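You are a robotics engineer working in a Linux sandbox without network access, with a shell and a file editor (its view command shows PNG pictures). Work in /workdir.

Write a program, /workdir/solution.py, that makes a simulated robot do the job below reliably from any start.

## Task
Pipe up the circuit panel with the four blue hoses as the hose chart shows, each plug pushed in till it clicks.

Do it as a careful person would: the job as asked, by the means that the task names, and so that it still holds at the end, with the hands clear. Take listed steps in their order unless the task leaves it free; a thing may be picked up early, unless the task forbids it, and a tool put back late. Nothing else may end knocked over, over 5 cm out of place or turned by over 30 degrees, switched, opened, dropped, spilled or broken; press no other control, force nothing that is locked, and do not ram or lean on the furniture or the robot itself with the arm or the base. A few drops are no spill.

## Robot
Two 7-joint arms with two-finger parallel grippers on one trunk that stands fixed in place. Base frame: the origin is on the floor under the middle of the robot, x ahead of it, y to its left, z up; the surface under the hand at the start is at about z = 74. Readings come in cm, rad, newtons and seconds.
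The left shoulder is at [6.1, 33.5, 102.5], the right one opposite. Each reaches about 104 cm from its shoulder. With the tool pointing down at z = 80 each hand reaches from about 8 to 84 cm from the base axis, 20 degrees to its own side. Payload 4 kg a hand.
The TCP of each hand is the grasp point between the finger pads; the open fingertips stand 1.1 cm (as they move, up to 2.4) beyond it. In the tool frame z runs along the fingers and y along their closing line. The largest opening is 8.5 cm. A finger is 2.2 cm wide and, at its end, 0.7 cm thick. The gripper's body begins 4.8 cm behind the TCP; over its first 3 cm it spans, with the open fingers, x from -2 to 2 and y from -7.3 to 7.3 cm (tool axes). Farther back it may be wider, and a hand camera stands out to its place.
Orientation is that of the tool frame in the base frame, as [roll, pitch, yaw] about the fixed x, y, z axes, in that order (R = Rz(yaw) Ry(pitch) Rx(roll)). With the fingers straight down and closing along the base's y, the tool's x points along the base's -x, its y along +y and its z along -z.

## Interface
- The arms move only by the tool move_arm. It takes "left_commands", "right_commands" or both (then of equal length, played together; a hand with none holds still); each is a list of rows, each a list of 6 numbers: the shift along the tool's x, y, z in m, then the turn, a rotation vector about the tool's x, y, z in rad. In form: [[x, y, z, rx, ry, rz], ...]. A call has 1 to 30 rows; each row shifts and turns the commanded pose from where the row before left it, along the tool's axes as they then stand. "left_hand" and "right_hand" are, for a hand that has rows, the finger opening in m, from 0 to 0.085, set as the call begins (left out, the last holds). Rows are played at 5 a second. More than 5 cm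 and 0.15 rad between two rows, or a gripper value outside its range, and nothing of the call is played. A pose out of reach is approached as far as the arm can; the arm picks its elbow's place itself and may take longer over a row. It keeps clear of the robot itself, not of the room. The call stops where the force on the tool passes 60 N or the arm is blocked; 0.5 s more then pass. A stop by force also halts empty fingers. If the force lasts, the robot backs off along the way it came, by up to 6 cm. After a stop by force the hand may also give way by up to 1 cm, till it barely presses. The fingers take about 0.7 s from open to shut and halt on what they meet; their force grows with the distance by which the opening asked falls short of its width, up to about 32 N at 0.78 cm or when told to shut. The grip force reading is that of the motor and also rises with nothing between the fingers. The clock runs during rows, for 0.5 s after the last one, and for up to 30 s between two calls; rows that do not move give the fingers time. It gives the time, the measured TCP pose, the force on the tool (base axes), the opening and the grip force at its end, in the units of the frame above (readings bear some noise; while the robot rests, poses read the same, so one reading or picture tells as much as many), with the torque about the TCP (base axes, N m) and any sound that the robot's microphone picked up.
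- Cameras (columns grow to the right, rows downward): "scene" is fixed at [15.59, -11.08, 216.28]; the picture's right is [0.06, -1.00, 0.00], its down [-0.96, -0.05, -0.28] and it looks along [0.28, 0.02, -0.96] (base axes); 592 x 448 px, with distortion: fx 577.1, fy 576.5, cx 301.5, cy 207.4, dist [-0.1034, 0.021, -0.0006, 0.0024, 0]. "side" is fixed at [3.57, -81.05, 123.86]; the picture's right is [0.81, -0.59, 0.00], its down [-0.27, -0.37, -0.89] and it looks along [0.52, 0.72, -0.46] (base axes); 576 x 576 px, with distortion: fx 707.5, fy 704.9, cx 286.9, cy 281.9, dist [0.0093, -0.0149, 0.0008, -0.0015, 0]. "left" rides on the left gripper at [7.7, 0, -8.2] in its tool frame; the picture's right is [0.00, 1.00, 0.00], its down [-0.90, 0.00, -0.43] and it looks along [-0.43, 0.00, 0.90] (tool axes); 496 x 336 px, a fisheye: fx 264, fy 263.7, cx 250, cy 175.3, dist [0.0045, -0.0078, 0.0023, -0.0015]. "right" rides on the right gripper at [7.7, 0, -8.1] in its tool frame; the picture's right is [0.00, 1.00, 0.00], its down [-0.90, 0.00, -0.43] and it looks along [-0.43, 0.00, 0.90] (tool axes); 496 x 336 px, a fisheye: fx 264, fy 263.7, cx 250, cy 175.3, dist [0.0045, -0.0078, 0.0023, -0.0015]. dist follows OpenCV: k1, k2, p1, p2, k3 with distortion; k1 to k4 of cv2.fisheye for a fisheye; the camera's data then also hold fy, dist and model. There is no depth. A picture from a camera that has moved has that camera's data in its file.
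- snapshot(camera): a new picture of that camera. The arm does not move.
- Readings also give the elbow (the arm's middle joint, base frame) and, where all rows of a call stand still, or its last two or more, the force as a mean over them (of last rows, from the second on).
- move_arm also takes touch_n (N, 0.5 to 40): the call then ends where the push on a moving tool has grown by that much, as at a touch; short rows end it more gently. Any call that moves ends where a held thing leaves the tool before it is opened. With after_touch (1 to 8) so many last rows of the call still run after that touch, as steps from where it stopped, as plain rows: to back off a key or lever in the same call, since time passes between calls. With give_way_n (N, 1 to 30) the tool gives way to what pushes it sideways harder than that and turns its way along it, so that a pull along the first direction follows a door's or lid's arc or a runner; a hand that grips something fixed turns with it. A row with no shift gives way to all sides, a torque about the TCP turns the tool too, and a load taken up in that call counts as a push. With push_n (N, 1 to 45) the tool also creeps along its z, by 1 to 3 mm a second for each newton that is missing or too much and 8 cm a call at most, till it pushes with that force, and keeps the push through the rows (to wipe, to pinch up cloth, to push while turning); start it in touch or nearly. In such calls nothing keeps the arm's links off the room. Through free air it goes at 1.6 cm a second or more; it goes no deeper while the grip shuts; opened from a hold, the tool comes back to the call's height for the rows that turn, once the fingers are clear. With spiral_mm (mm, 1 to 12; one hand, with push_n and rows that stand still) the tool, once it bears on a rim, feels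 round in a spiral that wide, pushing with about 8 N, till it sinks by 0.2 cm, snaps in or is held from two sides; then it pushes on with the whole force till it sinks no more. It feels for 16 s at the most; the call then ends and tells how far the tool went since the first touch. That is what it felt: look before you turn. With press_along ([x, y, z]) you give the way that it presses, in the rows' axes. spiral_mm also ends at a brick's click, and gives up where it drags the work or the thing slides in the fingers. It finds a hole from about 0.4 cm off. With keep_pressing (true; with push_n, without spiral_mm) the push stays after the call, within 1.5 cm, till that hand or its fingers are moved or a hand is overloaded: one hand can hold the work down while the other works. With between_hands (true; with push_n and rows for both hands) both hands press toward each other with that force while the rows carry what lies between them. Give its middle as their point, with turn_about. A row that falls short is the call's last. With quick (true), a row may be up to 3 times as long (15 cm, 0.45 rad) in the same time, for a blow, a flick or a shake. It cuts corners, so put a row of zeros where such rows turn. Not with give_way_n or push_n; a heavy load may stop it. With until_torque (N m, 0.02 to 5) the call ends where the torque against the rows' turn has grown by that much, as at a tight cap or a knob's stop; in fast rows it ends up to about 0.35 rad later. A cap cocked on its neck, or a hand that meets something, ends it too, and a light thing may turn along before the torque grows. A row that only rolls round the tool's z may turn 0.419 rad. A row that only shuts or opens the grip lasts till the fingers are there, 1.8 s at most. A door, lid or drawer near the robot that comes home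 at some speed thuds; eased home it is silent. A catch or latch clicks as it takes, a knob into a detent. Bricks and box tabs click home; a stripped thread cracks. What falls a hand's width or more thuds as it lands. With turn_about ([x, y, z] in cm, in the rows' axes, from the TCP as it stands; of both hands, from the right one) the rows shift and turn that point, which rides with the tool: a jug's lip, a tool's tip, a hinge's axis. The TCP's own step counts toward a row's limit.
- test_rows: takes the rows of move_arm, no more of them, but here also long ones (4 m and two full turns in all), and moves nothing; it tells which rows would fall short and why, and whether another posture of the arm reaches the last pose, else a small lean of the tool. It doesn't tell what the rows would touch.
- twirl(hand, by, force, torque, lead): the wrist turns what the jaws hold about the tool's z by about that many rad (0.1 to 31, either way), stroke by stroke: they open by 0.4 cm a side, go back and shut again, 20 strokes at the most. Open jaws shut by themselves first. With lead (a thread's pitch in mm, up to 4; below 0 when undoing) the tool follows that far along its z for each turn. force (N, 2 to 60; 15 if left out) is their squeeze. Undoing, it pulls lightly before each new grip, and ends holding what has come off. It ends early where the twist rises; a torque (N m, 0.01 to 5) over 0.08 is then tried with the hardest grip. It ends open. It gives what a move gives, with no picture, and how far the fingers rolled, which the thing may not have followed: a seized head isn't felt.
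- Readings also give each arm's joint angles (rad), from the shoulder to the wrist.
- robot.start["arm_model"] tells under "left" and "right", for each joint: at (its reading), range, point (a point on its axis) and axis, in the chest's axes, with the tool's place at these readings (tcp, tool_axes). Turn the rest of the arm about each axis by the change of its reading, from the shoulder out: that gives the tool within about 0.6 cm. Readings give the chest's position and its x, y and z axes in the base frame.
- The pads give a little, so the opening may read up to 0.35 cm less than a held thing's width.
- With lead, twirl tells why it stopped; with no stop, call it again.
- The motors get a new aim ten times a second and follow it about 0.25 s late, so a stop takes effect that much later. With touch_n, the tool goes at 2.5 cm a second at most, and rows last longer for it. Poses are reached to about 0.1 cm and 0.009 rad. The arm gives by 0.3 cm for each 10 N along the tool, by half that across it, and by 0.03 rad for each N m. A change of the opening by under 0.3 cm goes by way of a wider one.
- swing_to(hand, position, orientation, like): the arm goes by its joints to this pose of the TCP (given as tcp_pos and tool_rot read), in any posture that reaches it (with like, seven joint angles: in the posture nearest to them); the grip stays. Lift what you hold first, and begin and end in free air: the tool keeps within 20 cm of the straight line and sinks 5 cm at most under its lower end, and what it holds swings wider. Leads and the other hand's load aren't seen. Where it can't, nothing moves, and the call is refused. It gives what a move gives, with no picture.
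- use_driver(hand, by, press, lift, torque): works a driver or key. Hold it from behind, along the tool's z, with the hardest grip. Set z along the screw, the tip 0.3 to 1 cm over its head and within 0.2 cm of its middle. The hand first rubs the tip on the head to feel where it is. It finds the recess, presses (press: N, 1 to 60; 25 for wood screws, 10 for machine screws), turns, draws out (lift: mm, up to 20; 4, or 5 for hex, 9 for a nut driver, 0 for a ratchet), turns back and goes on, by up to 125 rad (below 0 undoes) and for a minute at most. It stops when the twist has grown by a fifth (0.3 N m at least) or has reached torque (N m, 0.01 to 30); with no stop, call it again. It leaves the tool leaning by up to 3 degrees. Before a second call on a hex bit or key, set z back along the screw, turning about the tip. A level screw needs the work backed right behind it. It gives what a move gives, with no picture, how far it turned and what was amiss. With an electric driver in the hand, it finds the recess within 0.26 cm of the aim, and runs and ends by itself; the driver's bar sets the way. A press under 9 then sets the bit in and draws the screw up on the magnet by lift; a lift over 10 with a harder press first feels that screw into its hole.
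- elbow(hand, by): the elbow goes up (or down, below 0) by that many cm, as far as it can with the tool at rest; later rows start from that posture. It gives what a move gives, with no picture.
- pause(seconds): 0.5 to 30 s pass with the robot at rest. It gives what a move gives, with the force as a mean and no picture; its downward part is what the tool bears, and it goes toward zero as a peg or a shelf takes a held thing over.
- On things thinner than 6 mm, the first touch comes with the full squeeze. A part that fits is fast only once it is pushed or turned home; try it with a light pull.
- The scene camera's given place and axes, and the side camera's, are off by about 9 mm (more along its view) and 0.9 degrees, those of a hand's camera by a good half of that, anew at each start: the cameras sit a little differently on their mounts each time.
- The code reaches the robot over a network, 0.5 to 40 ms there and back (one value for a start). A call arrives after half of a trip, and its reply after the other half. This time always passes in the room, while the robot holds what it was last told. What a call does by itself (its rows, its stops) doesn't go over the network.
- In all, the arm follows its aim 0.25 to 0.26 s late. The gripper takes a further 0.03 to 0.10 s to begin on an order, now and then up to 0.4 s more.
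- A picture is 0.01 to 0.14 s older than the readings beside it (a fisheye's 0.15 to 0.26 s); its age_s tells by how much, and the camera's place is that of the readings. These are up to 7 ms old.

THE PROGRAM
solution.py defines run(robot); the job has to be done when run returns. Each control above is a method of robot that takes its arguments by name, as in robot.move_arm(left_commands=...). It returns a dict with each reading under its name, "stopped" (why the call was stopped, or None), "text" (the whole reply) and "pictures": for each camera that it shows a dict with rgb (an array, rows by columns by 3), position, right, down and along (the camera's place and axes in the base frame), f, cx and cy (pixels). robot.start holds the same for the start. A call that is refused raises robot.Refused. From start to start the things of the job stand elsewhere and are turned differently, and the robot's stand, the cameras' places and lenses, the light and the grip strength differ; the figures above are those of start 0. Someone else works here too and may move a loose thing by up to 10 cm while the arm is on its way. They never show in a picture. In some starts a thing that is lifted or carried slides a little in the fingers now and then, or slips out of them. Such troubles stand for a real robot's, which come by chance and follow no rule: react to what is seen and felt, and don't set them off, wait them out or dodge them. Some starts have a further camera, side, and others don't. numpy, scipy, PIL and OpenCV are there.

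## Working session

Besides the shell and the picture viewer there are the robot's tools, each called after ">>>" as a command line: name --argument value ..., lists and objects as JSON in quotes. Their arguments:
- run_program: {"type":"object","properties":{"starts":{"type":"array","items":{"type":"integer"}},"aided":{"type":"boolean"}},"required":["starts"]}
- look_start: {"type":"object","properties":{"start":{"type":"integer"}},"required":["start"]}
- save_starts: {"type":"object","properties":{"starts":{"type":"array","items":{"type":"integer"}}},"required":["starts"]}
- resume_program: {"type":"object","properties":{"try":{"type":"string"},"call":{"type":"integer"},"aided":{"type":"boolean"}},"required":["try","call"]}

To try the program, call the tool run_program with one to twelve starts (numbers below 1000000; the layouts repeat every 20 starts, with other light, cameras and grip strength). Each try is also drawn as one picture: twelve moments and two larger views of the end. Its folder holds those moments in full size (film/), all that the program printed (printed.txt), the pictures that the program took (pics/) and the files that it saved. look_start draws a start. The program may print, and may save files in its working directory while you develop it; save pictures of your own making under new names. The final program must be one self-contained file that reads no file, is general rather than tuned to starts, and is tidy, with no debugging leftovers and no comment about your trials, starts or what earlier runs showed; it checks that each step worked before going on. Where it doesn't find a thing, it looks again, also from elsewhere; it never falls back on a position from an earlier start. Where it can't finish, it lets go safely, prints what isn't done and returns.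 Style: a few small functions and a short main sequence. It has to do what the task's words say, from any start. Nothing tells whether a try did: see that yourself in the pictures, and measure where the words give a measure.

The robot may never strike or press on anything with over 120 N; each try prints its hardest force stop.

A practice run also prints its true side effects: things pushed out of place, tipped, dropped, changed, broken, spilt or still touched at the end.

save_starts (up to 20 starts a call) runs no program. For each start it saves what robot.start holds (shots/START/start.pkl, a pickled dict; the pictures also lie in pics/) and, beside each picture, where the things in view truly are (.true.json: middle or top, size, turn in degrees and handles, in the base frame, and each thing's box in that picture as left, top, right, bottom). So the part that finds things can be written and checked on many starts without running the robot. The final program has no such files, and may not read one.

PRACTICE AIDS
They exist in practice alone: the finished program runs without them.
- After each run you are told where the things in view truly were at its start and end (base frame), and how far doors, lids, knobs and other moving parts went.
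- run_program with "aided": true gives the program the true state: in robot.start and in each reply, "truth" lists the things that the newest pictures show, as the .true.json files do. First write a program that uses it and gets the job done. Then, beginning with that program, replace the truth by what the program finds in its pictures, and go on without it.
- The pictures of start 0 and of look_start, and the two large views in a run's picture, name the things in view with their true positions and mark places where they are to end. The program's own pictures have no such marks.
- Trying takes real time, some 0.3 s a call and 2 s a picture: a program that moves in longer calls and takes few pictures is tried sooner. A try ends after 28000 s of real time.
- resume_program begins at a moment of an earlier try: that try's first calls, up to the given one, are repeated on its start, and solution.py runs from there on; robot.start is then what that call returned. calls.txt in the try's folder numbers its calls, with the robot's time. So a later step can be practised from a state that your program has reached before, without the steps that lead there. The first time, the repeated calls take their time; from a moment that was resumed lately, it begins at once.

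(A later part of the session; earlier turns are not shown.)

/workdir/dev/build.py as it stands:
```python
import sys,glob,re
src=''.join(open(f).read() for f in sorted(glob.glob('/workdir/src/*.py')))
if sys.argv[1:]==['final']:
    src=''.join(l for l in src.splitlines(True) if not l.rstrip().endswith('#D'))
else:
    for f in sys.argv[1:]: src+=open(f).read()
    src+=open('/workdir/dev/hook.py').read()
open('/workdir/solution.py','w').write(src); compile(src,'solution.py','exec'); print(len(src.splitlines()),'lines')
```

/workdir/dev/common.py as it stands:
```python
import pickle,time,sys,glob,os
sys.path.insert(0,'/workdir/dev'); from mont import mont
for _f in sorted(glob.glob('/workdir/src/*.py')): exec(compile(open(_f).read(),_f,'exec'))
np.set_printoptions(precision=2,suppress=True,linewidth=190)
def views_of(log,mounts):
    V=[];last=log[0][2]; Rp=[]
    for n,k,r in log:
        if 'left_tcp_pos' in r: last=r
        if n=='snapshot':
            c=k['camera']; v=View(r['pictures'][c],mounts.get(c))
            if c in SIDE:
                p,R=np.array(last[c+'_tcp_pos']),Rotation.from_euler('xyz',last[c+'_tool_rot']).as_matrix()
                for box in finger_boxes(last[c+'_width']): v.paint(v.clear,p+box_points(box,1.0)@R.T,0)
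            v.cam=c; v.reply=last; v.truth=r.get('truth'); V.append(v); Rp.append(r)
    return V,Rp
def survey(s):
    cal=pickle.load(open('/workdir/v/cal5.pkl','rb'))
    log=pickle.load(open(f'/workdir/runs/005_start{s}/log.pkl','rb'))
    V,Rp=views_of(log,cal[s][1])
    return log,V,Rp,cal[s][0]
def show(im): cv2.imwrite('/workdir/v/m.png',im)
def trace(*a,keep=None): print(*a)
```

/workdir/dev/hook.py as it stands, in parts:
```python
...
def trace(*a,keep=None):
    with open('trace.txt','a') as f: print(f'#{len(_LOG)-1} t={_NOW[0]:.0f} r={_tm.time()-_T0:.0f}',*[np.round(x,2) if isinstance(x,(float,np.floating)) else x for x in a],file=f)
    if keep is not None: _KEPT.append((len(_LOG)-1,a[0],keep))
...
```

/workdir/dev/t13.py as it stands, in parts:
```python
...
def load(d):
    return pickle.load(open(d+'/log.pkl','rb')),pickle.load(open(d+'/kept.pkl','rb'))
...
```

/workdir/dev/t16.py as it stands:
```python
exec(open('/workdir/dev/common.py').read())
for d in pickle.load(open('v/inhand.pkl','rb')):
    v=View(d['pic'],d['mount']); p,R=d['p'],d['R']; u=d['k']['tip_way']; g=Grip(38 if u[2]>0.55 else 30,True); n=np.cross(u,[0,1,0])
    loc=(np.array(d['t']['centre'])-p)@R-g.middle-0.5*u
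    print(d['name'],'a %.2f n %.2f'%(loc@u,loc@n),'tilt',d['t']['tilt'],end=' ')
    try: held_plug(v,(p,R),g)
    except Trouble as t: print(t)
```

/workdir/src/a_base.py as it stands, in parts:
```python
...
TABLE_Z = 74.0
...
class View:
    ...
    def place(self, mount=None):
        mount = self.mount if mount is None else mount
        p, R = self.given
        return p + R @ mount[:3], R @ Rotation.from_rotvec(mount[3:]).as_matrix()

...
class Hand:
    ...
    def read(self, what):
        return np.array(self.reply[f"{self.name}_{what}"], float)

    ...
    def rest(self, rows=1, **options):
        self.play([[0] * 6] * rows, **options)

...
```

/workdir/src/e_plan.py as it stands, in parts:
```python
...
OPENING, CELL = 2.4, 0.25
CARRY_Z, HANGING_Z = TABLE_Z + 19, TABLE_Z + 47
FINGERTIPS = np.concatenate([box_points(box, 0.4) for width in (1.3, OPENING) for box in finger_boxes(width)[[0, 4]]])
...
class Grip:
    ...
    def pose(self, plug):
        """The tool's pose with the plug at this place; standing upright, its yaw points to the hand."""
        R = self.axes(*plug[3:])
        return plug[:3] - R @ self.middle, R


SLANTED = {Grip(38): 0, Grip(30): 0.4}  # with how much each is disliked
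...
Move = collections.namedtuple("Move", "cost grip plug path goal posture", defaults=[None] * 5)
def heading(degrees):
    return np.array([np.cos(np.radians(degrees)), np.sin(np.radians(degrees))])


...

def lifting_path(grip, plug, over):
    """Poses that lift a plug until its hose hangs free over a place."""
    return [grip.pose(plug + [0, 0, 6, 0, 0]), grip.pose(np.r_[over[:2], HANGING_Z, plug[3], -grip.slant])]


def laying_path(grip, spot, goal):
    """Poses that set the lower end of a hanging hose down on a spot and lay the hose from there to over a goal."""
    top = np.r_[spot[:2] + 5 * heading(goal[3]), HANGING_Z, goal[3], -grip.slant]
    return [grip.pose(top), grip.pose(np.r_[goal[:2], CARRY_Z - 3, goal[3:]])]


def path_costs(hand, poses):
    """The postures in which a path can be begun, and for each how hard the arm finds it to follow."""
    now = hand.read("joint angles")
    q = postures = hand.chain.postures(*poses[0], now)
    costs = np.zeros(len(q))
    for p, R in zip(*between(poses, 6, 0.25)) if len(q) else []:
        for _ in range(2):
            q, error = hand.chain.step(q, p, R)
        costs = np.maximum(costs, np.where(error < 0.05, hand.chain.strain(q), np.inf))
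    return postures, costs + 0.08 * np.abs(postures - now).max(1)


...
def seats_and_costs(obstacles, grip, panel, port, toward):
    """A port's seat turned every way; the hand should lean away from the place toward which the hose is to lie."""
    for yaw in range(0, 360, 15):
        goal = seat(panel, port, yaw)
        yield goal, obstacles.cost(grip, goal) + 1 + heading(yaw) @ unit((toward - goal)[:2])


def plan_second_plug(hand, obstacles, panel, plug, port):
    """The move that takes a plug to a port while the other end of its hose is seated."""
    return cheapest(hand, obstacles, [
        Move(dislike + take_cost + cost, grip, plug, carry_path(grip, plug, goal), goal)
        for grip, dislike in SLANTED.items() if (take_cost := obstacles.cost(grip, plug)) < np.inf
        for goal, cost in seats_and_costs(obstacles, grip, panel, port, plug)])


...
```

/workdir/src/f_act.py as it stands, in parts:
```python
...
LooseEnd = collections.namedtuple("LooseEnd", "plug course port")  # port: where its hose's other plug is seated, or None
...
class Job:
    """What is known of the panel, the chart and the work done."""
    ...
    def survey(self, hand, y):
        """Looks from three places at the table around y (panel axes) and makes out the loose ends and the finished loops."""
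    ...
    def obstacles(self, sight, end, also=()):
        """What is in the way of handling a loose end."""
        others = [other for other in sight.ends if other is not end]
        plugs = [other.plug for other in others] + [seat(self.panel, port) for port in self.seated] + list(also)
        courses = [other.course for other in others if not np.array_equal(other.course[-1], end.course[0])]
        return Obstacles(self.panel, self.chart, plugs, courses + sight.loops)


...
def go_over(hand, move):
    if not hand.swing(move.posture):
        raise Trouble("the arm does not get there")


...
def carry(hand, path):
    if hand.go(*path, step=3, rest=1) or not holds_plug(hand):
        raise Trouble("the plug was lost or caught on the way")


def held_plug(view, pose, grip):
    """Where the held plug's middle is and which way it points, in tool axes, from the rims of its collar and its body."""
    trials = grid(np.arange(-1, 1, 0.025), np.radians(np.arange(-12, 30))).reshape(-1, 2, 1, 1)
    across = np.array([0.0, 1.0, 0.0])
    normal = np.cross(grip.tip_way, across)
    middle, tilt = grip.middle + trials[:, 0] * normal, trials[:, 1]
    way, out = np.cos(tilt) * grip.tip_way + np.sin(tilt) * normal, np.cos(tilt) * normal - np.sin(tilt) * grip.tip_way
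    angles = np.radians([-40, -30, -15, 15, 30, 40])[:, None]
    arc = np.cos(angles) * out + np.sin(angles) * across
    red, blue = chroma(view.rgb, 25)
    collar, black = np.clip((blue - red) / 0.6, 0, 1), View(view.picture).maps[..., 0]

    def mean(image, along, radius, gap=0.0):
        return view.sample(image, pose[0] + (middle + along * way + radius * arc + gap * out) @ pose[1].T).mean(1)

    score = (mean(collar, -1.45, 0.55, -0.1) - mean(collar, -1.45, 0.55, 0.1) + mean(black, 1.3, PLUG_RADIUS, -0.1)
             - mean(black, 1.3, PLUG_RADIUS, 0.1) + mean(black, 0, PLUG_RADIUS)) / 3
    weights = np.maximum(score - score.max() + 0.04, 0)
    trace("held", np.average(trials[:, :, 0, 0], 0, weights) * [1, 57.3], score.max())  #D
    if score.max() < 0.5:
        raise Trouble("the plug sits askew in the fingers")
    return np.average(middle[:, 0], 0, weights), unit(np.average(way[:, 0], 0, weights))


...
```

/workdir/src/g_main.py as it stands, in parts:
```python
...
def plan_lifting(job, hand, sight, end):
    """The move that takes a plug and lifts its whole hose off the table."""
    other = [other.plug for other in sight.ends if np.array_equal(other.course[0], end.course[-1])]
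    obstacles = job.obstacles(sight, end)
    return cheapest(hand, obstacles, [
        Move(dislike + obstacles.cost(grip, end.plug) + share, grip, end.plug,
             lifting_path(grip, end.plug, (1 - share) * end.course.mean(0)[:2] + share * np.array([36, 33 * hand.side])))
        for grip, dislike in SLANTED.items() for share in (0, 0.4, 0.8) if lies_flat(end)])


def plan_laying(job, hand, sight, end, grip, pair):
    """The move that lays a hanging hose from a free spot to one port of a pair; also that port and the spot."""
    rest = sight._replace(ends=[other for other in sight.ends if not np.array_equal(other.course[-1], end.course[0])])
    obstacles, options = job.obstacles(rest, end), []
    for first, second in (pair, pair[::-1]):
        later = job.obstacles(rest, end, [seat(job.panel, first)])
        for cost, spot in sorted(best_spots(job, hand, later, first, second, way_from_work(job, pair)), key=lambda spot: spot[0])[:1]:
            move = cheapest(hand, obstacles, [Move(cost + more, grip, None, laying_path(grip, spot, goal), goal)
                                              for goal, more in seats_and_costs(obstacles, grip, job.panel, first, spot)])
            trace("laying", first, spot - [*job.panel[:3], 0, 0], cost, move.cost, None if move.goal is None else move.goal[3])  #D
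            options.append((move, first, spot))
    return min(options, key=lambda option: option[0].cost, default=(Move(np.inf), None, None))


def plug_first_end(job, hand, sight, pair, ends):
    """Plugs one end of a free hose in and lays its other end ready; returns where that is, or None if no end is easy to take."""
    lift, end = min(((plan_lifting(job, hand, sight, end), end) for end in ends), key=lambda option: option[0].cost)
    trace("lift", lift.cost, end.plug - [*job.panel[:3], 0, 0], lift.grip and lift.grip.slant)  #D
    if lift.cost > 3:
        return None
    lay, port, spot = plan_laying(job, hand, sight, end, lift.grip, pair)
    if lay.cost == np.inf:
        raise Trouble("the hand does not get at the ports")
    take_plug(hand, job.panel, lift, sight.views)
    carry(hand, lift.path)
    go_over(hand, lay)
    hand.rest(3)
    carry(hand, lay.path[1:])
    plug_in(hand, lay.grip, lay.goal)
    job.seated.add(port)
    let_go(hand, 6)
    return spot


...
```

```bash
cd /workdir && python - <<'EOF'
s=open('src/f_act.py').read()
old=s[s.index("    score = (mean(collar"):s.index("    weights = np.maximum(score")]
new='''    score = (mean(collar, -1.45, 0.52, -0.1) - mean(collar, -1.45, 0.52, 0.1)
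             + mean(black, 1.3, 0.53, -0.1) - mean(black, 1.3, 0.53, 0.1) + mean(black, 0, 0.6)) / 3
'''
open('src/f_act.py','w').write(s.replace(old,new))
s=open('src/g_main.py').read()
s=s.replace('''    other = [other.plug for other in sight.ends if np.array_equal(other.course[0], end.course[-1])]
''','')
open('src/g_main.py','w').write(s)
EOF
python dev/t16.py | awk '{print $1,$5,$7,$9,$10,$11,$12}' | paste - - | head -12
cat > dev/t17.py <<'EOF'
exec(open('/workdir/dev/common.py').read())
class Fake:
    Refused=ValueError
for s in map(int,sys.argv[1:]):
    log=pickle.load(open(f'runs/006_start{s}/log.pkl','rb')); kept=pickle.load(open(f'runs/006_start{s}/kept.pkl','rb'))
    S=[(i,k) for i,t,k in kept if t=='survey']; mounts=S[-1][1]['mounts']
    r=Fake(); r.start=log[0][2]; job=Job(r); job.panel=S[-1][1]['panel']; job.chart=S[-1][1]['chart']
    job.pairs=[('AIR','P'),('REAR','A'),('B','IN'),('FRONT','OUT')]
    print('== start',s,job.panel)
    for hand,pairs in zip(job.hands,(job.pairs[:2],job.pairs[2:])):
        i=next(i for i,k in S if log[i][1]['camera']==hand.name)
        V,_=views_of(log[:i+1],mounts); V=V[-3:]; hand.reply=V[-1].reply
        it=iter(V); look_from=lambda *a,**k: next(it)
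        keep=set(job.seated); job.seated=set(); t=time.time(); sight=job.survey(hand,22*hand.side); job.seated=keep; print('  t',round(time.time()-t,1))
        sight=sight._replace(ends=[e for e in sight.ends if (e.plug[1]-job.panel[1])*hand.side>-5 and np.abs(e.plug[1]-job.panel[1])>15])
        for pair in pairs:
            ends=sorted(sight.ends,key=lambda end: end.course[:,1].mean()*hand.side)[:2]
            t=time.time(); L=[(plan_lifting(job,hand,sight,e),e) for e in ends]; print(pair,'lift',[round(float(l[0].cost),2) for l in L],'t',round(time.time()-t,1))
            lift,end=min(L,key=lambda o:o[0].cost)
            t=time.time(); lay,port,spot=plan_laying(job,hand,sight,end,lift.grip or next(iter(SLANTED)),pair); print('  ->',port,lay.posture,'t',round(time.time()-t,1))
            sight=sight._replace(ends=[e for e in sight.ends if all(e is not x for x in ends)])
            job.seated.add(port); second=pair[pair[0]==port]
            e=LooseEnd(spot,np.zeros((2,3)),port); m=plan_second_plug(hand,job.obstacles(sight,e),job.panel,spot,second); print('  second',second,round(m.cost,2),m.goal is not None and m.goal[3],m.posture)
            job.seated.add(second)
EOF
python dev/t17.py 0 9
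```

```text
0:27 0.12 2 [0.14 0.06] 0.77963996 	0:89 -0.02 1 [0.03 0.85] 0.7387975 
0:179 0.01 1 [0.05 1.19] 0.93053055 	0:301 0.01 1 [ 0.02 -0.34] 0.83548695
0:322 0.03 1 [ 0.06 -0.8 ]	1:28 -0.01 1 [0.03 1.12] 0.78773403 
1:49 0.21 1 [ 0.21 -1.34] 0.7645457	1:115 0.08 2 [ 0.05 -0.1 ]
1:136 -0.05 1 [-0.05 0.02] 0.801758 	1:157 0.06 1 [-0.04 1.43] 0.895596 
1:212 -0.03 2 [-0.13 -0.07] 0.80971175 	9:26 0.06 1 [0.11 1.49] 0.91542053 
9:77 -12.74 86 [-0.85 -7.85] 0.19175498 	the in fingers    
9:95 0.04 1 [0.2 0.73] 0.86957 	9:153 0.05 2 [ 0.02 -1.34] 0.7206593
9:277 -0.03 0 [-0.12 -0.93] 0.7179299 	16:26 -0.02 1 [-0.07 0.97] 0.9192241 
16:47 -0.28 0 [-0.17 -1.3 ] 0.818209	16:68 -0.04 1 [0.05 0.24] 0.83389384 
16:103 0.58 16 [ 0.49 16.69] 0.94704443	16:139 0.00 2 [-0.08 2.23] 0.87516284 
16:171 0.05 0 [-0.01 0.52] 0.8385591 	
== start 0 [47.07 -6.76 73.97  0.13]
ratings {(0, 1): -0.01, (0, 2): 0.31, (1, 3): 0.32}
survey left 0 [-9.6, 30.0, 0.7, 194.5, 0.0] [-4.8, 36.9, 0.7, 195.9, 0.0] [-8.5, 25.3, 0.7, 195.1, 0.0] [-6.1, 41.5, 0.7, 196.4, 0.0]
  t 2.3
('AIR', 'P') lift [1.92, 1.91] t 0.4
laying AIR [  4.13  41.52   0.65 104.     0.  ] 2.1230911975315725 3.666551435136289 225.0
laying P [-15.01  30.98   0.65 120.     0.  ] 1.6673996033501808 3.5108444657834394 225.0
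  -> P [-1.25  0.21 -2.07  1.33  0.2   1.9  -1.55] t 5.4
  second AIR 1.02 240.0 [ 0.38  0.18 -0.13  1.9   0.16  1.29  0.47]
('REAR', 'A') lift [1.96, 1.97] t 0.3
laying A [-15.    25.98   0.65 120.     0.  ] 1.8414462515059502 4.1263394406478024 210.0
  -> A [-1.06  0.16 -1.94  1.3   0.15  1.89 -1.35] t 1.6
  second REAR 1.13 225.0 [ 0.49  0.24 -0.14  1.83  0.14  1.32  0.36]
ratings {(0, 3): 0.28, (1, 2): 0.24}
survey right 0 [1.6, -29.6, 0.7, 194.2, 0.0] [-11.5, -33.7, 0.7, 219.2, 0.0] [-8.5, -37.4, 0.7, 219.4, 0.0] [2.7, -34.2, 0.7, 193.1, 0.0] [11.1, 15.8, 7.3, 245.6, 0.0]
  t 2.1
('B', 'IN') lift [2.19, 4.43] t 0.3
laying B [-14.76 -23.91   0.65 232.     0.  ] 4.179902856813749 6.382637992003545 300.0
laying IN [-14.75   5.91   0.65 128.     0.  ] 3.4094474430546002 4.459291744279528 300.0
  -> IN [ 0.37  0.3  -0.64  0.95  0.19  1.94  1.18] t 4.2
  second B 1.5 300.0 [ 0.29  0.35 -0.5   1.72 -0.11  1.09 -1.62]
('FRONT', 'OUT') lift [1.75, 1.75] t 0.3
laying FRONT [  7.89 -39.51   0.65 264.     0.  ] 3.324784668397096 inf None
laying OUT [-13.46 -42.38   0.65 240.     0.  ] 2.494338687165593 5.099810999257457 300.0
  -> OUT [-1.16  0.24 -0.82  1.05  0.19  1.91  2.52] t 3.3
  second FRONT 1.49 120.0 [0.61 0.2  1.03 1.98 0.1  1.1  1.41]
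== start 9 [42.13 13.25 73.96 -0.63]
ratings {(0, 1): 0.3, (0, 2): 0.26, (0, 3): 0.25, (1, 2): 0.22, (1, 3): 0.26, (2, 3): 0.3, (4, 5): 0.0, (4, 6): 0.1}
survey left 0 [-7.5, 32.6, 0.6, 195.1, 0.0] [-6.7, 28.5, 0.6, 190.4, 0.0] [-4.8, 38.7, 0.6, 160.7, 0.0] [-4.5, 42.1, 0.6, 164.0, 0.0] [1.1, -29.6, 0.6, 149.0, 0.0] [-11.9, -30.5, 0.6, 216.3, 0.0] [-9.3, -34.5, 0.6, 215.1, 0.0]
  t 3.4
('AIR', 'P') lift [1.74, 1.75] t 0.3
laying AIR [11.81 42.16  0.65 88.    0.  ] 1.5677283728620257 inf None
laying P [-11.18  32.82   0.65 112.     0.  ] 2.0883870623763103 3.385620558794832 270.0
  -> P [-1.85  0.28 -1.99  1.32  0.27  1.92 -1.64] t 4.3
  second AIR 0.78 270.0 [0.38 0.03 0.57 2.08 0.27 1.1  1.25]
('REAR', 'A') lift [1.93, inf] t 0.2
laying A [-10.11  25.03   0.65 112.     0.  ] 3.4205264548847727 4.871248943842491 255.0
  -> A [-1.66  0.29 -2.11  1.35  0.27  1.93 -1.68] t 2.0
  second REAR 1.37 255.0 [1.02 0.06 0.98 2.07 0.21 1.16 1.06]
ratings {(0, 1): -0.01, (0, 3): 0.29, (1, 2): 0.22}
survey right 0 [-0.9, -33.9, 0.6, 148.7, 0.0] [-8.8, -34.8, 0.6, 214.4, 0.0] [-11.5, -30.8, 0.6, 214.0, 0.0] [1.6, -29.8, 0.6, 150.1, 0.0]
  t 3.0
('B', 'IN') lift [1.62, 1.93] t 0.2
laying B [-15.06 -30.98   0.65 240.     0.  ] 2.9108878463473733 5.252301901222973 315.0
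laying IN [-13.64 -36.38   0.65 240.     0.  ] 3.6544013047410777 5.748974465792145 135.0
  -> B [-0.99  0.29 -1.89  1.29  0.29  1.93  1.55] t 2.3
  second IN 1.13 315.0 [ 0.57  0.18 -0.19  1.91  0.11  1.31  0.25]
('FRONT', 'OUT') lift [2.0, 2.0] t 0.3
laying FRONT [ -0.35 -37.64   0.65 248.     0.  ] 3.2336809828262956 4.975399885316961 135.0
laying OUT [-13.71 -42.38   0.65 240.     0.  ] 2.3163839595770224 4.735395257842303 315.0
  -> OUT [-1.46  0.32 -1.99  1.32  0.32  1.94  1.92] t 2.7
  second FRONT 1.32 135.0 [ 0.34  0.06 -0.07  2.05  0.17  1.25  0.57]
```

```bash
cd /workdir && python - <<'EOF'
s=open('src/e_plan.py').read()
s=s.replace('TABLE_Z + 19, TABLE_Z + 47','TABLE_Z + 19, TABLE_Z + 45')
old=s[s.index('def lifting_path'):s.index('def path_costs')]
new='''def lifting_path(grip, plug, over):
    """Poses that lift a plug until its hose hangs free over a place."""
    return [grip.pose(plug + [0, 0, 6, 0, 0]), grip.pose(np.r_[over[:2], HANGING_Z, plug[3], -60])]


def laying_path(grip, spot, goal, pitch):
    """Poses that set the lower end of a hanging hose down on a spot and lay the hose from there to over a goal."""
    top = np.r_[spot[:2] + 5 * heading(goal[3]), HANGING_Z - 2, goal[3], pitch]
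    return [grip.pose(top), grip.pose(np.r_[goal[:2], CARRY_Z - 3, goal[3:]])]


'''
open('src/e_plan.py','w').write(s.replace(old,new))
s=open('src/g_main.py').read()
s=s.replace('''[Move(cost + more, grip, None, laying_path(grip, spot, goal), goal)
                                              for goal, more in seats_and_costs(obstacles, grip, job.panel, first, spot)])''','''[Move(cost + more, grip, None, laying_path(grip, spot, goal, pitch), goal)
                                              for goal, more in seats_and_costs(obstacles, grip, job.panel, first, spot)
                                              for pitch in (-60, -25)])''')
s=s.replace('''    carry(hand, lift.path)
    go_over(hand, lay)
    hand.rest(3)
''','''    carry(hand, lift.path)
    job.robot.snapshot(camera="scene")  #D
    go_over(hand, lay)
    hand.rest(3)
    job.robot.snapshot(camera="scene")  #D
''')
open('src/g_main.py','w').write(s)
EOF
python dev/t17.py 0 16 | grep -v -E "ratings|survey"; python dev/build.py
```

```text
== start 0 [47.07 -6.76 73.97  0.13]
  t 2.3
('AIR', 'P') lift [0.67, 0.66] t 0.1
laying AIR [  4.13  41.52   0.65 104.     0.  ] 2.1230911975315725 2.5058234162345925 240.0
laying P [-15.01  30.98   0.65 120.     0.  ] 1.6673996033501808 3.281853059508668 225.0
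  -> AIR [ 1.02  0.22  0.88  1.3   0.19  1.57 -1.19] t 5.4
  second P 1.89 195.0 [ 0.78  0.63  1.08  1.52 -0.3   1.32  1.62]
('REAR', 'A') lift [0.64, 0.65] t 0.1
laying A [-15.    25.98   0.65 120.     0.  ] 1.8414462515059502 3.57212039230521 225.0
  -> A [-1.29  0.03 -2.35  1.5   0.4   1.76 -1.79] t 1.8
  second REAR 1.13 225.0 [ 0.49  0.24 -0.14  1.83  0.14  1.32  0.36]
  t 2.3
('B', 'IN') lift [0.84, 3.24] t 0.1
laying B [-14.76 -23.91   0.65 232.     0.  ] 4.179902856813749 6.03464800763342 300.0
laying IN [-14.75   5.91   0.65 128.     0.  ] 3.4094474430546002 3.7567428565628367 300.0
  -> IN [-0.32  0.38 -1.2   1.24 -0.02  1.64  1.26] t 4.1
  second B 1.5 300.0 [ 0.29  0.35 -0.5   1.72 -0.11  1.09 -1.62]
('FRONT', 'OUT') lift [0.66, 0.66] t 0.2
laying FRONT [  7.89 -39.51   0.65 264.     0.  ] 3.324784668397096 4.053590286888999 120.0
laying OUT [-13.46 -42.38   0.65 240.     0.  ] 2.494338687165593 4.471287216867569 285.0
  -> FRONT [ 0.47  0.22  0.57  1.25  0.2   1.48 -0.97] t 3.1
  second OUT 1.87 240.0 [-0.5   0.61 -0.71  1.39  0.65  1.38  1.17]
== start 16 [42.07 -1.72 73.99 -0.2 ]
  t 4.1
('AIR', 'P') lift [0.65, 0.04] t 0.1
laying AIR [11.7  42.25  0.65 88.    0.  ] 1.2358611517108797 1.4609725774199491 240.0
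laying P [-11.22  32.82   0.65 112.     0.  ] 2.6285984606142963 4.111120034188984 225.0
  -> AIR [ 0.59  0.21  0.53  1.26  0.24  1.53 -1.12] t 4.9
  second P 1.18 240.0 [0.11 0.45 0.13 1.51 0.22 1.19 1.53]
('REAR', 'A') lift [0.03, 0.65] t 0.1
laying A [-13.5   23.38   0.65 120.     0.  ] 2.3563594759556183 4.096834785833212 225.0
  -> A [-1.42  0.13 -2.62  1.58  0.43  1.82 -1.92] t 2.1
  second REAR 1.14 225.0 [ 0.21  0.17 -0.47  1.94  0.18  1.3   0.3 ]
  t 3.0
('B', 'IN') lift [inf, inf] t 0.1
laying B [-15.02 -30.98   0.65 240.     0.  ] 3.5893390083406906 5.9230921895811335 270.0
laying IN [-13.55 -36.38   0.65 240.     0.  ] 3.999340316676085 6.032567659833478 315.0
  -> B [-2.01  0.49 -2.02  1.54  0.05  1.8   1.52] t 4.2
  second IN 1.82 315.0 [-0.08  0.   -0.38  2.1   0.19  1.24  0.67]
('FRONT', 'OUT') lift [0.66, 0.66] t 0.1
laying FRONT [ -0.27 -37.55   0.65 248.     0.  ] 3.4492524734907883 4.766978156270209 120.0
laying OUT [  0.87 -45.98   0.65 272.     0.  ] 2.8746523466006244 4.909092705369902 300.0
  -> FRONT [-1.48  0.13 -1.94  1.52  0.51  1.64 -1.47] t 3.6
  second OUT 1.92 300.0 [-0.36  0.32 -0.53  1.76  0.4   1.27  0.87]
1143 lines
```

>>> run_program --starts '[0,1,9,16,19]' --aided true

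```text
start 0: the program ran to its end; ended at 866 s after 351 calls; force stops 0; side effects: hose a on the floor; hose b on the floor; picture: runs/007_start0/film.png
truly, at the start (base frame, cm): air hose middle [53.7, 35.9, 74.3]; hose plug middle [40.6, 34.7, 74.6], turned -74.0 degrees; hose plug middle [41.9, 30.0, 74.6], turned -74.0 degrees; air hose middle [50.2, 23.9, 74.3]; hose plug middle [37.1, 23.1, 74.6], turned -76.0 degrees; hose plug middle [38.3, 18.5, 74.6], turned -76.0 degrees; air hose middle [61.3, -35.7, 74.3]; hose plug middle [48.2, -36.5, 74.6], turned -76.0 degrees; hose plug middle [49.4, -41.1, 74.6], turned -76.0 degrees; air hose middle [48.2, -42.4, 74.3]; hose plug middle [35.2, -40.8, 74.6], turned -50.0 degrees; hose plug middle [38.2, -44.5, 74.6], turned -50.0 degrees; hose chart middle [83.8, -10.6, 87.3], turned -81.0 degrees
truly, at the end (base frame, cm): air hose middle [49.5, 9.4, 82.9]; hose plug middle [57.8, 8.5, 81.4], turned -28.0 degrees; hose plug middle [47.1, -1.8, 81.0], turned 23.0 degrees; air hose middle [22.8, 23.8, 1.7]; hose plug middle [25.0, 29.3, 0.6], turned 175.0 degrees; hose plug middle [36.5, 21.5, 0.6], turned -135.0 degrees; air hose middle [54.8, -15.7, 83.3]; hose plug middle [47.1, -19.8, 80.4], turned -163.0 degrees; hose plug middle [47.1, -11.7, 81.1], turned -37.0 degrees; air hose middle [46.9, -18.3, 82.7]; hose plug middle [58.1, -16.5, 82.0], turned -150.0 degrees; hose plug middle [47.1, -25.8, 80.5], turned 130.0 degrees
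truly, parts that move: light switch rocker turns from -7 (shut) to 7 (open) degrees: 7 at the start, 7 to 7 on the way, 7 at the end
seated 6 ['A', 'REAR']
sim 866 real 1680 cpu 72

start 1: the program ran to its end; ended at 1328 s after 533 calls; force stops 0; side effects: hose a on the floor; hose b on the floor; picture: runs/007_start1/film.png
truly, at the start (base frame, cm): air hose middle [54.1, 24.1, 74.4]; hose plug middle [44.8, 33.5, 74.7], turned -124.0 degrees; hose plug middle [42.0, 29.2, 74.7], turned -119.0 degrees; air hose middle [45.7, 28.4, 74.7]; hose plug middle [33.5, 26.3, 74.6], turned 95.0 degrees; hose plug middle [34.4, 21.8, 74.6], turned 120.0 degrees; air hose middle [41.5, -37.9, 74.3]; hose plug middle [30.3, -30.7, 74.6], turned -113.0 degrees; hose plug middle [28.8, -35.4, 74.6], turned -113.0 degrees; air hose middle [54.0, -41.9, 74.4]; hose plug middle [41.4, -46.2, 74.7], turned -66.0 degrees; hose plug middle [44.0, -50.3, 74.6], turned -59.0 degrees; hose chart middle [77.4, -16.8, 87.3], turned -106.0 degrees
truly, at the end (base frame, cm): air hose middle [44.7, 10.0, 82.9]; hose plug middle [52.8, 8.5, 81.4], turned -29.0 degrees; hose plug middle [42.1, -1.8, 81.0], turned 68.0 degrees; air hose middle [21.9, 16.2, 2.4]; hose plug middle [30.5, 5.4, 0.8], turned -96.0 degrees; hose plug middle [15.6, 10.7, 1.8], turned -73.0 degrees; air hose middle [63.0, -22.1, 79.9]; hose plug middle [53.1, -16.5, 82.0], turned -10.0 degrees; hose plug middle [59.6, -34.4, 74.6], turned 29.0 degrees; air hose middle [29.6, -23.7, 71.2]; hose plug middle [25.6, -24.8, 50.2], turned 5.0 degrees; hose plug middle [42.0, -19.8, 80.4], turned 157.0 degrees
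seated 4 ['A', 'B', 'OUT', 'REAR']
sim 1328 real 2913 cpu 129

start 9: the program ran to its end; ended at 1586 s after 571 calls; force stops 2, the hardest at 981 N; side effects: hose a on the floor; hose b on the floor; pressed on the robot itself with the arm or base; pressed on panel bench with the arm or base; picture: runs/007_start9/film.png
truly, at the start (base frame, cm): air hose middle [49.2, 50.2, 74.3]; hose plug middle [37.0, 55.4, 74.6], turned -105.0 degrees; hose plug middle [36.7, 52.1, 74.7], turned -109.0 degrees; air hose middle [47.1, 46.6, 74.3]; hose plug middle [34.1, 45.6, 74.6], turned -74.0 degrees; hose plug middle [35.0, 41.6, 74.6], turned -79.0 degrees; air hose middle [53.3, -25.0, 74.3]; hose plug middle [43.4, -16.4, 74.6], turned -120.0 degrees; hose plug middle [41.0, -20.5, 74.6], turned -120.0 degrees; air hose middle [42.7, -13.5, 75.2]; hose plug middle [30.4, -17.9, 74.6], turned -56.0 degrees; hose plug middle [33.1, -21.9, 74.6], turned -56.0 degrees; hose chart middle [78.7, 6.2, 87.3], turned -92.0 degrees
truly, at the end (base frame, cm): air hose middle [52.3, 53.2, 74.4]; hose plug middle [39.7, 58.5, 74.6], turned 63.0 degrees; hose plug middle [41.0, 55.1, 74.6], turned 91.0 degrees; air hose middle [47.2, 35.0, 79.2]; hose plug middle [52.8, 28.5, 81.4], turned -20.0 degrees; hose plug middle [42.3, 23.4, 78.7], turned 31.0 degrees; air hose middle [39.5, 11.0, 82.0]; hose plug middle [42.1, 0.2, 80.4], turned -66.0 degrees; hose plug middle [42.1, 8.2, 81.0], turned 155.0 degrees; air hose middle [22.9, -29.0, 1.5]; hose plug middle [15.1, -28.3, 0.6], turned 179.0 degrees; hose plug middle [10.2, -28.6, 0.6], turned -107.0 degrees; orange t-shirt middle [50.2, -65.9, 78.0]; shirt basket middle [50.0, -65.5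, 76.5], turned -90.0 degrees
truly, parts that move: light switch rocker turns from -7 (shut) to 7 (open) degrees: 7 at the start, 7 to 7 on the way, 7 at the end
seated 3 ['A', 'FRONT', 'OUT', 'P', 'REAR']
sim 1586 real 2704 cpu 132

start 16: the program ran to its end; ended at 861 s after 338 calls; force stops 0; side effects: hose a on the floor; hose b on the floor; picture: runs/007_start16/film.png
truly, at the start (base frame, cm): air hose middle [55.0, 35.4, 74.3]; hose plug middle [41.9, 37.2, 74.6], turned -87.0 degrees; hose plug middle [42.2, 32.4, 74.6], turned -87.0 degrees; air hose middle [44.8, 26.3, 74.3]; hose plug middle [32.0, 29.1, 74.6], turned -91.0 degrees; hose plug middle [31.9, 24.3, 74.6], turned -91.0 degrees; air hose middle [42.3, -20.5, 76.1]; hose plug middle [30.1, -23.7, 74.6], turned -62.0 degrees; hose plug middle [32.4, -27.9, 74.6], turned -62.0 degrees; air hose middle [53.2, -38.2, 74.3]; hose plug middle [40.6, -41.8, 74.6], turned -64.0 degrees; hose plug middle [42.7, -46.1, 74.6], turned -64.0 degrees; hose chart middle [79.5, -11.8, 87.3], turned -97.0 degrees
truly, at the end (base frame, cm): air hose middle [28.7, 30.9, 0.8]; hose plug middle [23.2, 30.4, 0.6], turned -149.0 degrees; hose plug middle [16.5, 21.0, 0.6], turned -66.0 degrees; air hose middle [45.8, 14.7, 81.9]; hose plug middle [52.8, 13.5, 81.4], turned -28.0 degrees; hose plug middle [42.1, 3.2, 81.0], turned 36.0 degrees; air hose middle [44.6, -17.9, 82.7]; hose plug middle [42.1, -20.8, 80.4], turned -39.0 degrees; hose plug middle [53.1, -11.5, 82.0], turned -39.0 degrees; air hose middle [39.3, -17.6, 81.8]; hose plug middle [42.0, -6.8, 81.1], turned 128.0 degrees; hose plug middle [42.1, -14.7, 80.4], turned 172.0 degrees; orange t-shirt middle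 [50.2, -80.9, 78.0]
seated 6 ['A', 'REAR']
sim 861 real 1327 cpu 94

start 19: the program ran to its end; ended at 1114 s after 405 calls; force stops 0; side effects: hose is still touched; picture: runs/007_start19/film.png
truly, at the start (base frame, cm): air hose middle [55.0, 44.8, 74.3]; hose plug middle [43.7, 51.7, 74.6], turned -111.0 degrees; hose plug middle [42.0, 47.2, 74.6], turned -111.0 degrees; air hose middle [45.4, 41.2, 74.3]; hose plug middle [32.1, 43.6, 74.6], turned -69.0 degrees; hose plug middle [33.8, 39.1, 74.6], turned -69.0 degrees; air hose middle [47.5, -23.6, 74.3]; hose plug middle [36.7, -16.1, 74.6], turned -114.0 degrees; hose plug middle [34.7, -20.5, 74.6], turned -115.0 degrees; air hose middle [40.2, -19.8, 74.4]; hose plug middle [30.2, -12.1, 74.6], turned -114.0 degrees; hose plug middle [27.1, -16.0, 74.6], turned -113.0 degrees; hose chart middle [69.8, 1.8, 87.3], turned -100.0 degrees
truly, at the end (base frame, cm): air hose middle [14.1, 0.9, 14.7]; hose plug middle [21.6, -3.7, 5.9], turned -64.0 degrees; hose plug middle [18.4, -1.2, 5.6], turned -96.0 degrees; air hose middle [43.7, 18.6, 81.6]; hose plug middle [47.8, 28.5, 81.4], turned 130.0 degrees; hose plug middle [37.1, 18.2, 81.0], turned -41.0 degrees; air hose middle [38.9, -8.2, 76.9]; hose plug middle [34.4, -16.9, 74.9], turned -14.0 degrees; hose plug middle [34.7, -20.3, 74.6], turned -35.0 degrees; air hose middle [48.3, 1.0, 81.4]; hose plug middle [37.1, -5.8, 80.4], turned 157.0 degrees; hose plug middle [48.1, 3.5, 82.0], turned -25.0 degrees; orange t-shirt middle [45.2, -65.9, 78.0]; shirt basket middle [45.0, -65.5, 76.5], turned -90.0 degrees
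seated 4 ['A', 'B', 'IN', 'REAR']
sim 1114 real 2434 cpu 146
```

```bash
cd /workdir && cat > dev/tr.sh <<'EOF'
#!/bin/bash
# tr.sh run [from-call] [to-call]
awk -v a=${2:-0} -v b=${3:-99999} '{n=substr($1,2)+0; if (n>=a && n<=b) print}' /workdir/runs/$1/trace.txt | grep -v -E " (ratings|laying|down|check|hover|panel|chart) " | sed -E 's/ t=[0-9]+ r=[0-9]+//; s/stopped in row [0-9]+ \([a-z ]+\)://; s/; the commanded.*//; s/\.0([],])/\1/g; s/, /,/g; s/ +/ /g' | cut -c1-${W:-200}
EOF
chmod +x dev/tr.sh; dev/tr.sh 007_start0 0 130; echo; grep -n -E "force on the tool (passed|went)|blocked|N" runs/007_start9/trace.txt | grep -v None | cut -c1-260 | head
```

```text
#15 swing_to REFUSED it found no way there; nothing moved
#16 swing_to REFUSED it found no way there; nothing moved
#28 survey left 0 [-8.5,25.4,0.7,194.9,0] [-9.7,30,0.7,195.3,0] [-4.9,36.9,0.7,196.2,0] [-6.2,41.5,0.7,196.6,0]
#28 lift 0.66 [ -9.68 30.01 0.65 195.29 0. ] 38
#37 swing_to REFUSED it found no way there; nothing moved
#37 TROUBLE the arm does not get there
#49 survey left 0 [-2,35.9,0.8,-7.8,-18.2] [-6.2,41.5,0.7,196,0] [-7.7,34.7,1,69.7,-16.8]
#49 lift inf [ -2.04 35.88 0.83 -7.8 -18.19] None
#49 lay out 1.8 [ -2.04 35.88 0.83 -7.8 -18.19] [10.11 37.33 0.65 0. 0. ]
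#54 width 1.21
#66 survey left 0 [-4.4,35.4,0.7,208.8,0] [10,37.5,0.7,341.2,0] [-8,34.2,0.7,21.3,0] [-6.2,41.6,0.7,196,0]
#66 lift 0.03 [ -6.19 41.57 0.65 196.03 0. ] 38
#80 held [0.06 0.25] 0.87
#82 pushed [ 0.01 -0.13 -0.11] ['heard: snap'] 3.7 [0.9 0.7 0.2]
#91 survey left 1 [11.9,37.3,0.7,287.2,0] [1.1,37.9,0.7,139.9,0]AIR [-6.5,35.6,1,281.5,-27.8]
#91 second P 0.64 225.0 38
#100 held [0. 0.03] 0.79
#102 pushed [-0.01 -0.06 -0.14] ['heard: snap'] 3.9 [0.4 0.1 0.4]
#111 survey left 2 [-6.5,35.6,1.1,281.2,-29] [11.8,37.4,0.7,287.4,0]
#111 lift 0.95 [ 11.85 37.36 0.65 287.39 0. ] 38
#120 swing_to REFUSED it found no way there; nothing moved
#120 TROUBLE the arm does not get there

6:#23 t=55 r=69 chart [69.1  6.5 -2.3] [('REAR', 'A'), ('B', 'IN'), ('FRONT', 'OUT'), ('AIR', 'P')]
41:#110 t=278 r=451    > move_arm stopped in row 1 (left hand): the force on the tool passed its limit at 981 N (the readings are from after the stop); the commanded pose is now the measured one ['the right forearm leant on something, up to 597 N']
43:#111 t=279 r=453    > move_arm stopped in row 1 (left hand): the force on the tool passed its limit at 60 N (the readings are from after the stop); the commanded pose is now the measured one ['the left forearm leant on something, up to 59 N']
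44:#112 t=280 r=454    > move_arm stopped in row 1 (right hand): the arm was blocked; the commanded pose is now the measured one ['the left forearm leant on something, up to 31 N']
45:#113 t=281 r=455    > move_arm stopped in row 1 (left hand): the arm was blocked (forearm on something outside); the commanded pose is now the measured one ['the left forearm leant on something, up to 32 N']
46:#114 t=287 r=462    > move_arm  ['the left forearm leant on something, up to 20 N']
47:#115 t=289 r=465    > move_arm  ['the left forearm leant on something, up to 30 N']
141:#367 t=1055 r=1682 laying IN [-13.45 -36.38   0.65 240.     0.  ] 1.26 2.88 135.0
150:#388 t=1107 r=1805 laying IN [-13.45 -36.38   0.65 240.     0.  ] 1.26 2.88 135.0
166:#426 t=1207 r=2010 laying IN [-13.45 -36.38   0.65 240.     0.  ] 1.27 2.89 135.0
```

View /workdir/runs/007_start0/film.png

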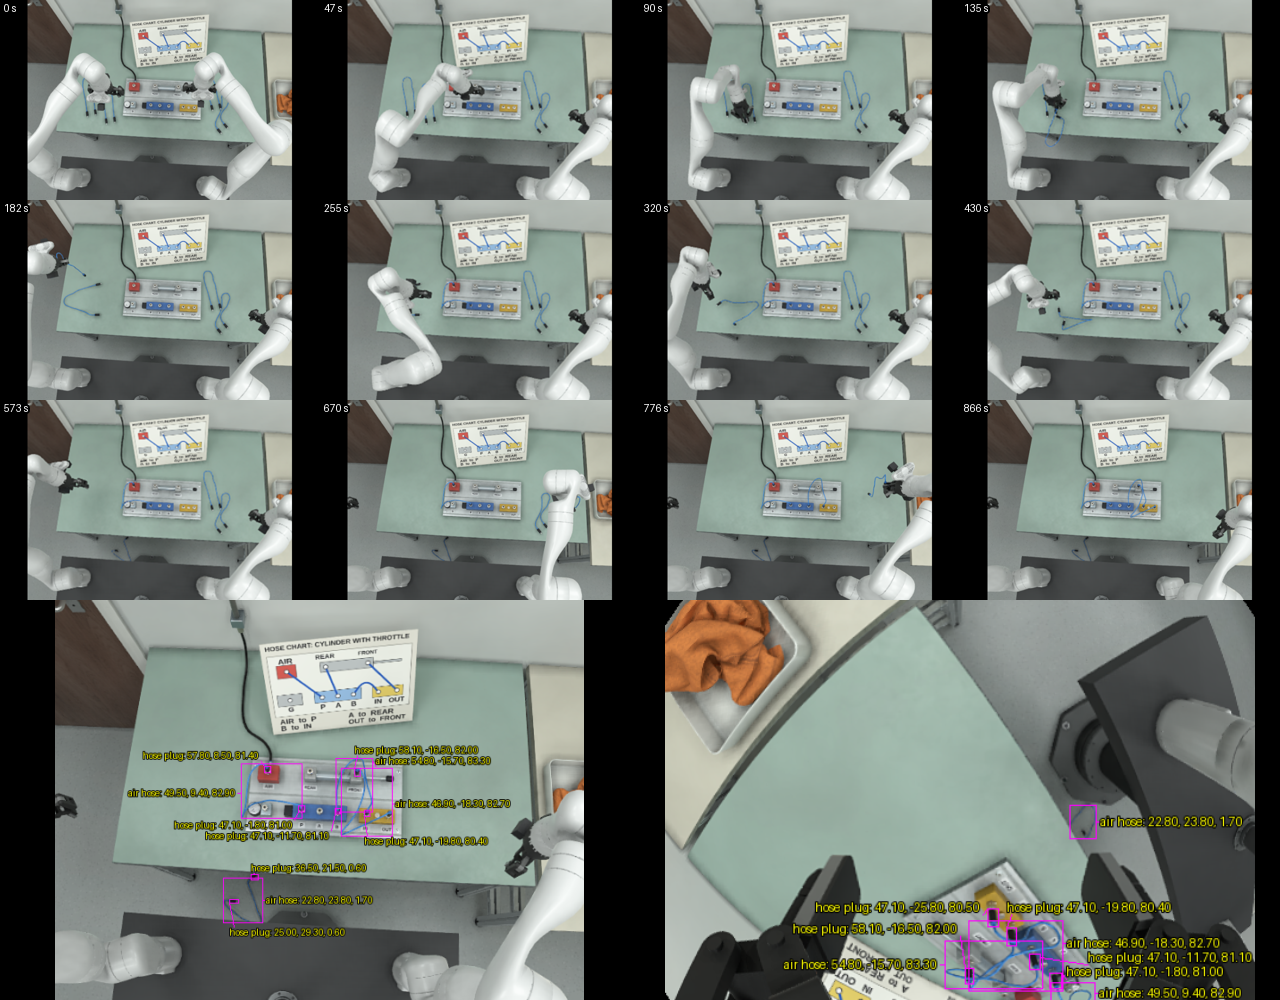

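```bash
cd /workdir && dev/tr.sh 007_start9 60 120; cat > dev/t18.py <<'EOF'
exec(open('/workdir/dev/common.py').read())
log=pickle.load(open('runs/007_start9/log.pkl','rb'))
for i in range(100,114):
    n,k,r=log[i]
    print(i,n,{a:(len(b) if isinstance(b,list) and 'commands' in a else b if not isinstance(b,list) else np.array(b)) for a,b in k.items()})
    if 'left_tcp_pos' in r: print('     L',np.array(r['left_tcp_pos']),np.array(r['left_joint angles']),np.array(r['left_elbow']),'R',np.array(r['right_tcp_pos']),np.array(r['right_elbow']),r['left_width'])
print(log[110][2]['text'][:900])
EOF
python dev/t18.py
```

```text
#63 held [ 0.34 -1.22] 0.88
#65 pushed [ 0.02 -0.21 -0.18] [] 8.6 [-0.5 0.3 1.7]
#68 held [ 0.35 -1.05] 0.9
#75 pushed [ 0.07 -0.27 -0.2 ] [] 9.6 [ 0.5 -0.1 0.8]
#78 held [ 0.34 -0.77] 0.89
#85 pushed [-0.02 -0.21 -0.17] [] 8.5 [ 0.6 -0.2 1. ]
#86 TROUBLE the plug does not click
#91 > move_arm ['heard: thud']
#99 survey left 1 [-0.7,41.9,0.7,180.5,0] [-2.1,45.1,0.7,153.7,0]
#99 TROUBLE no plug is in sight
#105 survey left 1 [-0.7,41.9,0.7,181.9,0] [-2.1,45.1,0.7,153.8,0] [-11.3,-30.8,0.7,230.3,-13.1] [1.7,-29.7,0.7,150,0]AIR
#105 second P inf
#105 lay out 2.36 [ 1.71 -29.71 0.65 149.97 0. ] [ 7.51 45.17 0.65 96. 0. ]
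#110 > move_arm the force on the tool passed its limit at 981 N (the readings are from after the stop)
#110 width 0.0
#111 > move_arm the force on the tool passed its limit at 60 N (the readings are from after the stop)
#112 > move_arm the arm was blocked
#113 > move_arm the arm was blocked (forearm on something outside)
#114 > move_arm ['the left forearm leant on something,up to 20 N']
#115 > move_arm ['the left forearm leant on something,up to 30 N']
100 swing_to {'hand': 'left', 'position': array([ 36.86,  24.47, 104.7 ]), 'like': array([-0.61,  0.12, -1.39,  1.93,  0.58,  1.28, -0.93]), 'orientation': array([-2.79, -0.26, -0.08])}
     L [ 36.87  24.51 104.66] [-0.57  0.09 -1.32  1.93  0.55  1.26 -0.9 ] [  8.2   35.58 144.66] R [ 34.07 -51.96 107.98] [ 10.21 -32.75 144.26] 8.53
101 snapshot {'camera': 'left'}
102 swing_to {'hand': 'left', 'position': array([ 38.52,  39.95, 106.9 ]), 'like': array([-0.2 ,  0.01,  0.17,  1.79, -0.18,  1.3 , -2.7 ]), 'orientation': array([-3.  ,  0.11,  3.13])}
     L [ 38.5   39.98 106.85] [-0.48  0.02 -0.11  1.78 -0.17  1.3  -2.71] [  6.35  34.1  144.33] R [ 34.06 -51.96 107.98] [ 10.21 -32.75 144.26] 8.53
103 snapshot {'camera': 'left'}
104 swing_to {'hand': 'left', 'position': array([ 43.66,  44.38, 102.08]), 'like': array([-1.32,  0.93, -1.71,  1.61,  0.64,  1.5 , -0.4 ]), 'orientation': array([ 2.82, -0.03,  0.04])}
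     L [ 43.68  44.36 102.08] [-1.32  0.88 -1.65  1.61  0.59  1.46 -0.36] [ 12.62  64.74 130.02] R [ 34.06 -51.96 107.98] [ 10.21 -32.75 144.26] 8.53
105 snapshot {'camera': 'left'}
106 swing_to {'hand': 'left', 'position': array([ 43.81, -16.49,  98.73]), 'like': array([ 0.68,  0.92, -0.76,  0.77,  0.58,  1.6 , -0.65]), 'orientation': array([ 3.14,  0.  , -0.52])}
     L [ 43.79 -16.48  98.72] [ 0.68  0.92 -0.75  0.78  0.57  1.6  -0.66] [ 32.05  12.69 128.3 ] R [ 34.06 -51.96 107.98] [ 10.21 -32.75 144.26] 8.53
107 move_arm {'left_commands': 3, 'left_hand': 0.024}
     L [ 43.75 -16.54  86.72] [ 0.64  1.   -0.7   1.01  0.59  1.31 -0.72] [ 34.65  12.41 125.36] R [ 34.06 -51.94 107.99] [ 10.21 -32.75 144.26] 2.37
108 move_arm {'left_commands': 5}
     L [ 43.86 -16.53  78.5 ] [ 0.65  1.09 -0.64  1.09  0.62  1.14 -0.75] [ 35.74  10.95 122.27] R [ 34.06 -51.96 107.98] [ 10.11 -32.37 144.59] 2.37
109 move_arm {'left_commands': 4, 'touch_n': 8}
     L [ 43.72 -16.51  76.8 ] [ 0.64  1.12 -0.66  1.11  0.66  1.11 -0.77] [ 36.45  11.08 121.03] R [ 34.06 -51.96 107.98] [  9.66 -32.47 144.45] 2.37
110 move_arm {'left_commands': 1, 'left_hand': 0.0}
     L [61.06 90.34 46.28] [-1.26  1.98 -1.02  0.78 -0.95 -0.09 -0.64] [16.9  70.57 86.37] R [-51.97 -87.46 155.65] [-17.37 -63.38 119.45] 0.0
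111 move_arm {'left_commands': 30}
     L [60.26 89.57 45.34] [-1.25  1.98 -1.01  0.79 -0.95 -0.13 -0.66] [17.29 70.19 86.24] R [-79.96  -5.45  89.73] [-31.86 -28.23  84.42] 0.0
112 move_arm {'left_commands': 17}
     L [59.74 89.84 45.8 ] [-1.26  1.98 -1.03  0.79 -0.93 -0.15 -0.66] [16.79 70.25 86.08] R [-78.61 -39.05 114.17] [-33.41 -41.27  89.34] 0.0
113 move_arm {'left_commands': 30, 'touch_n': 5}
     L [59.91 89.69 45.12] [-1.26  1.99 -1.02  0.8  -0.94 -0.14 -0.66] [17.19 70.35 86.02] R [-76.58 -14.27  92.43] [-27.98 -27.72  77.83] 0.0
time_s: 278.1
left_tcp_pos: [61.06, 90.34, 46.28]
left_tool_rot: [3.032, 0.831, -2.825]
left_ft_force: [20.3, -1.5, 11.3]
left_mean force: [-0.15, 0.79, 2.69]
left_moment: [-0.33, 2.07, 0.76]
left_width: 0.0
left_grip_force: 0.0
left_joint angles: [-1.26, 1.977, -1.025, 0.782, -0.948, -0.086, -0.644]
left_elbow: [16.9, 70.57, 86.37]
right_tcp_pos: [-51.97, -87.46, 155.65]
right_tool_rot: [0.861, -0.525, -1.139]
right_ft_force: [36.5, 7.4, 21.8]
right_mean force: [0.14, 0.01, 0.05]
right_moment: [0.28, -4.05, 0.58]
right_width: 8.53
right_grip_force: 0.1
right_joint angles: [0.897, -1.164, 0.85, 0.318, -2.213, 0.942, -0.288]
right_elbow: [-17.37, -63.38, 119.45]
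left joints allow a turn about the tool's z of: [6.283, -2.618]
the right forearm leant on something, up to 597 N
chest position: [0.5, 0.26, 102.48]
chest axes: [[1.0, 0.0025, -0.0055], [-0.0025, 1.0, -0.003], [0.0054, 0.003, 1.0
```

```bash
cd /workdir && cat > dev/t19.py <<'EOF'
exec(open('/workdir/dev/common.py').read())
out=[]
for d in sorted(glob.glob('runs/00[67]_start*')):
    log=pickle.load(open(d+'/log.pkl','rb')); last=log[0][2]
    for i,(n,k,r) in enumerate(log):
        if n=='swing_to':
            h=k['hand']; o='left' if h=='right' else 'right'
            out.append(dict(run=d[5:],i=i,hand=h,q0=np.array(last[h+'_joint angles']),q1=np.array(k['like']),ok='refused' not in r,why=r.get('refused'),qo=np.array(last[o+'_joint angles']),
                 got=None if 'refused' in r else np.array(r[h+'_joint angles']),dt=None if 'refused' in r else r['time_s']-last['time_s'],start={a:log[0][2][a] for a in ('arm_model','chest position','chest axes')}))
        if 'left_tcp_pos' in r: last=r
    del log
pickle.dump(out,open('v/swings.pkl','wb'))
print(len(out),collections.Counter(o['why'] for o in out))
EOF
python dev/t19.py
```

```text
927 Counter({None: 890, 'it found no way there; nothing moved': 37})
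```

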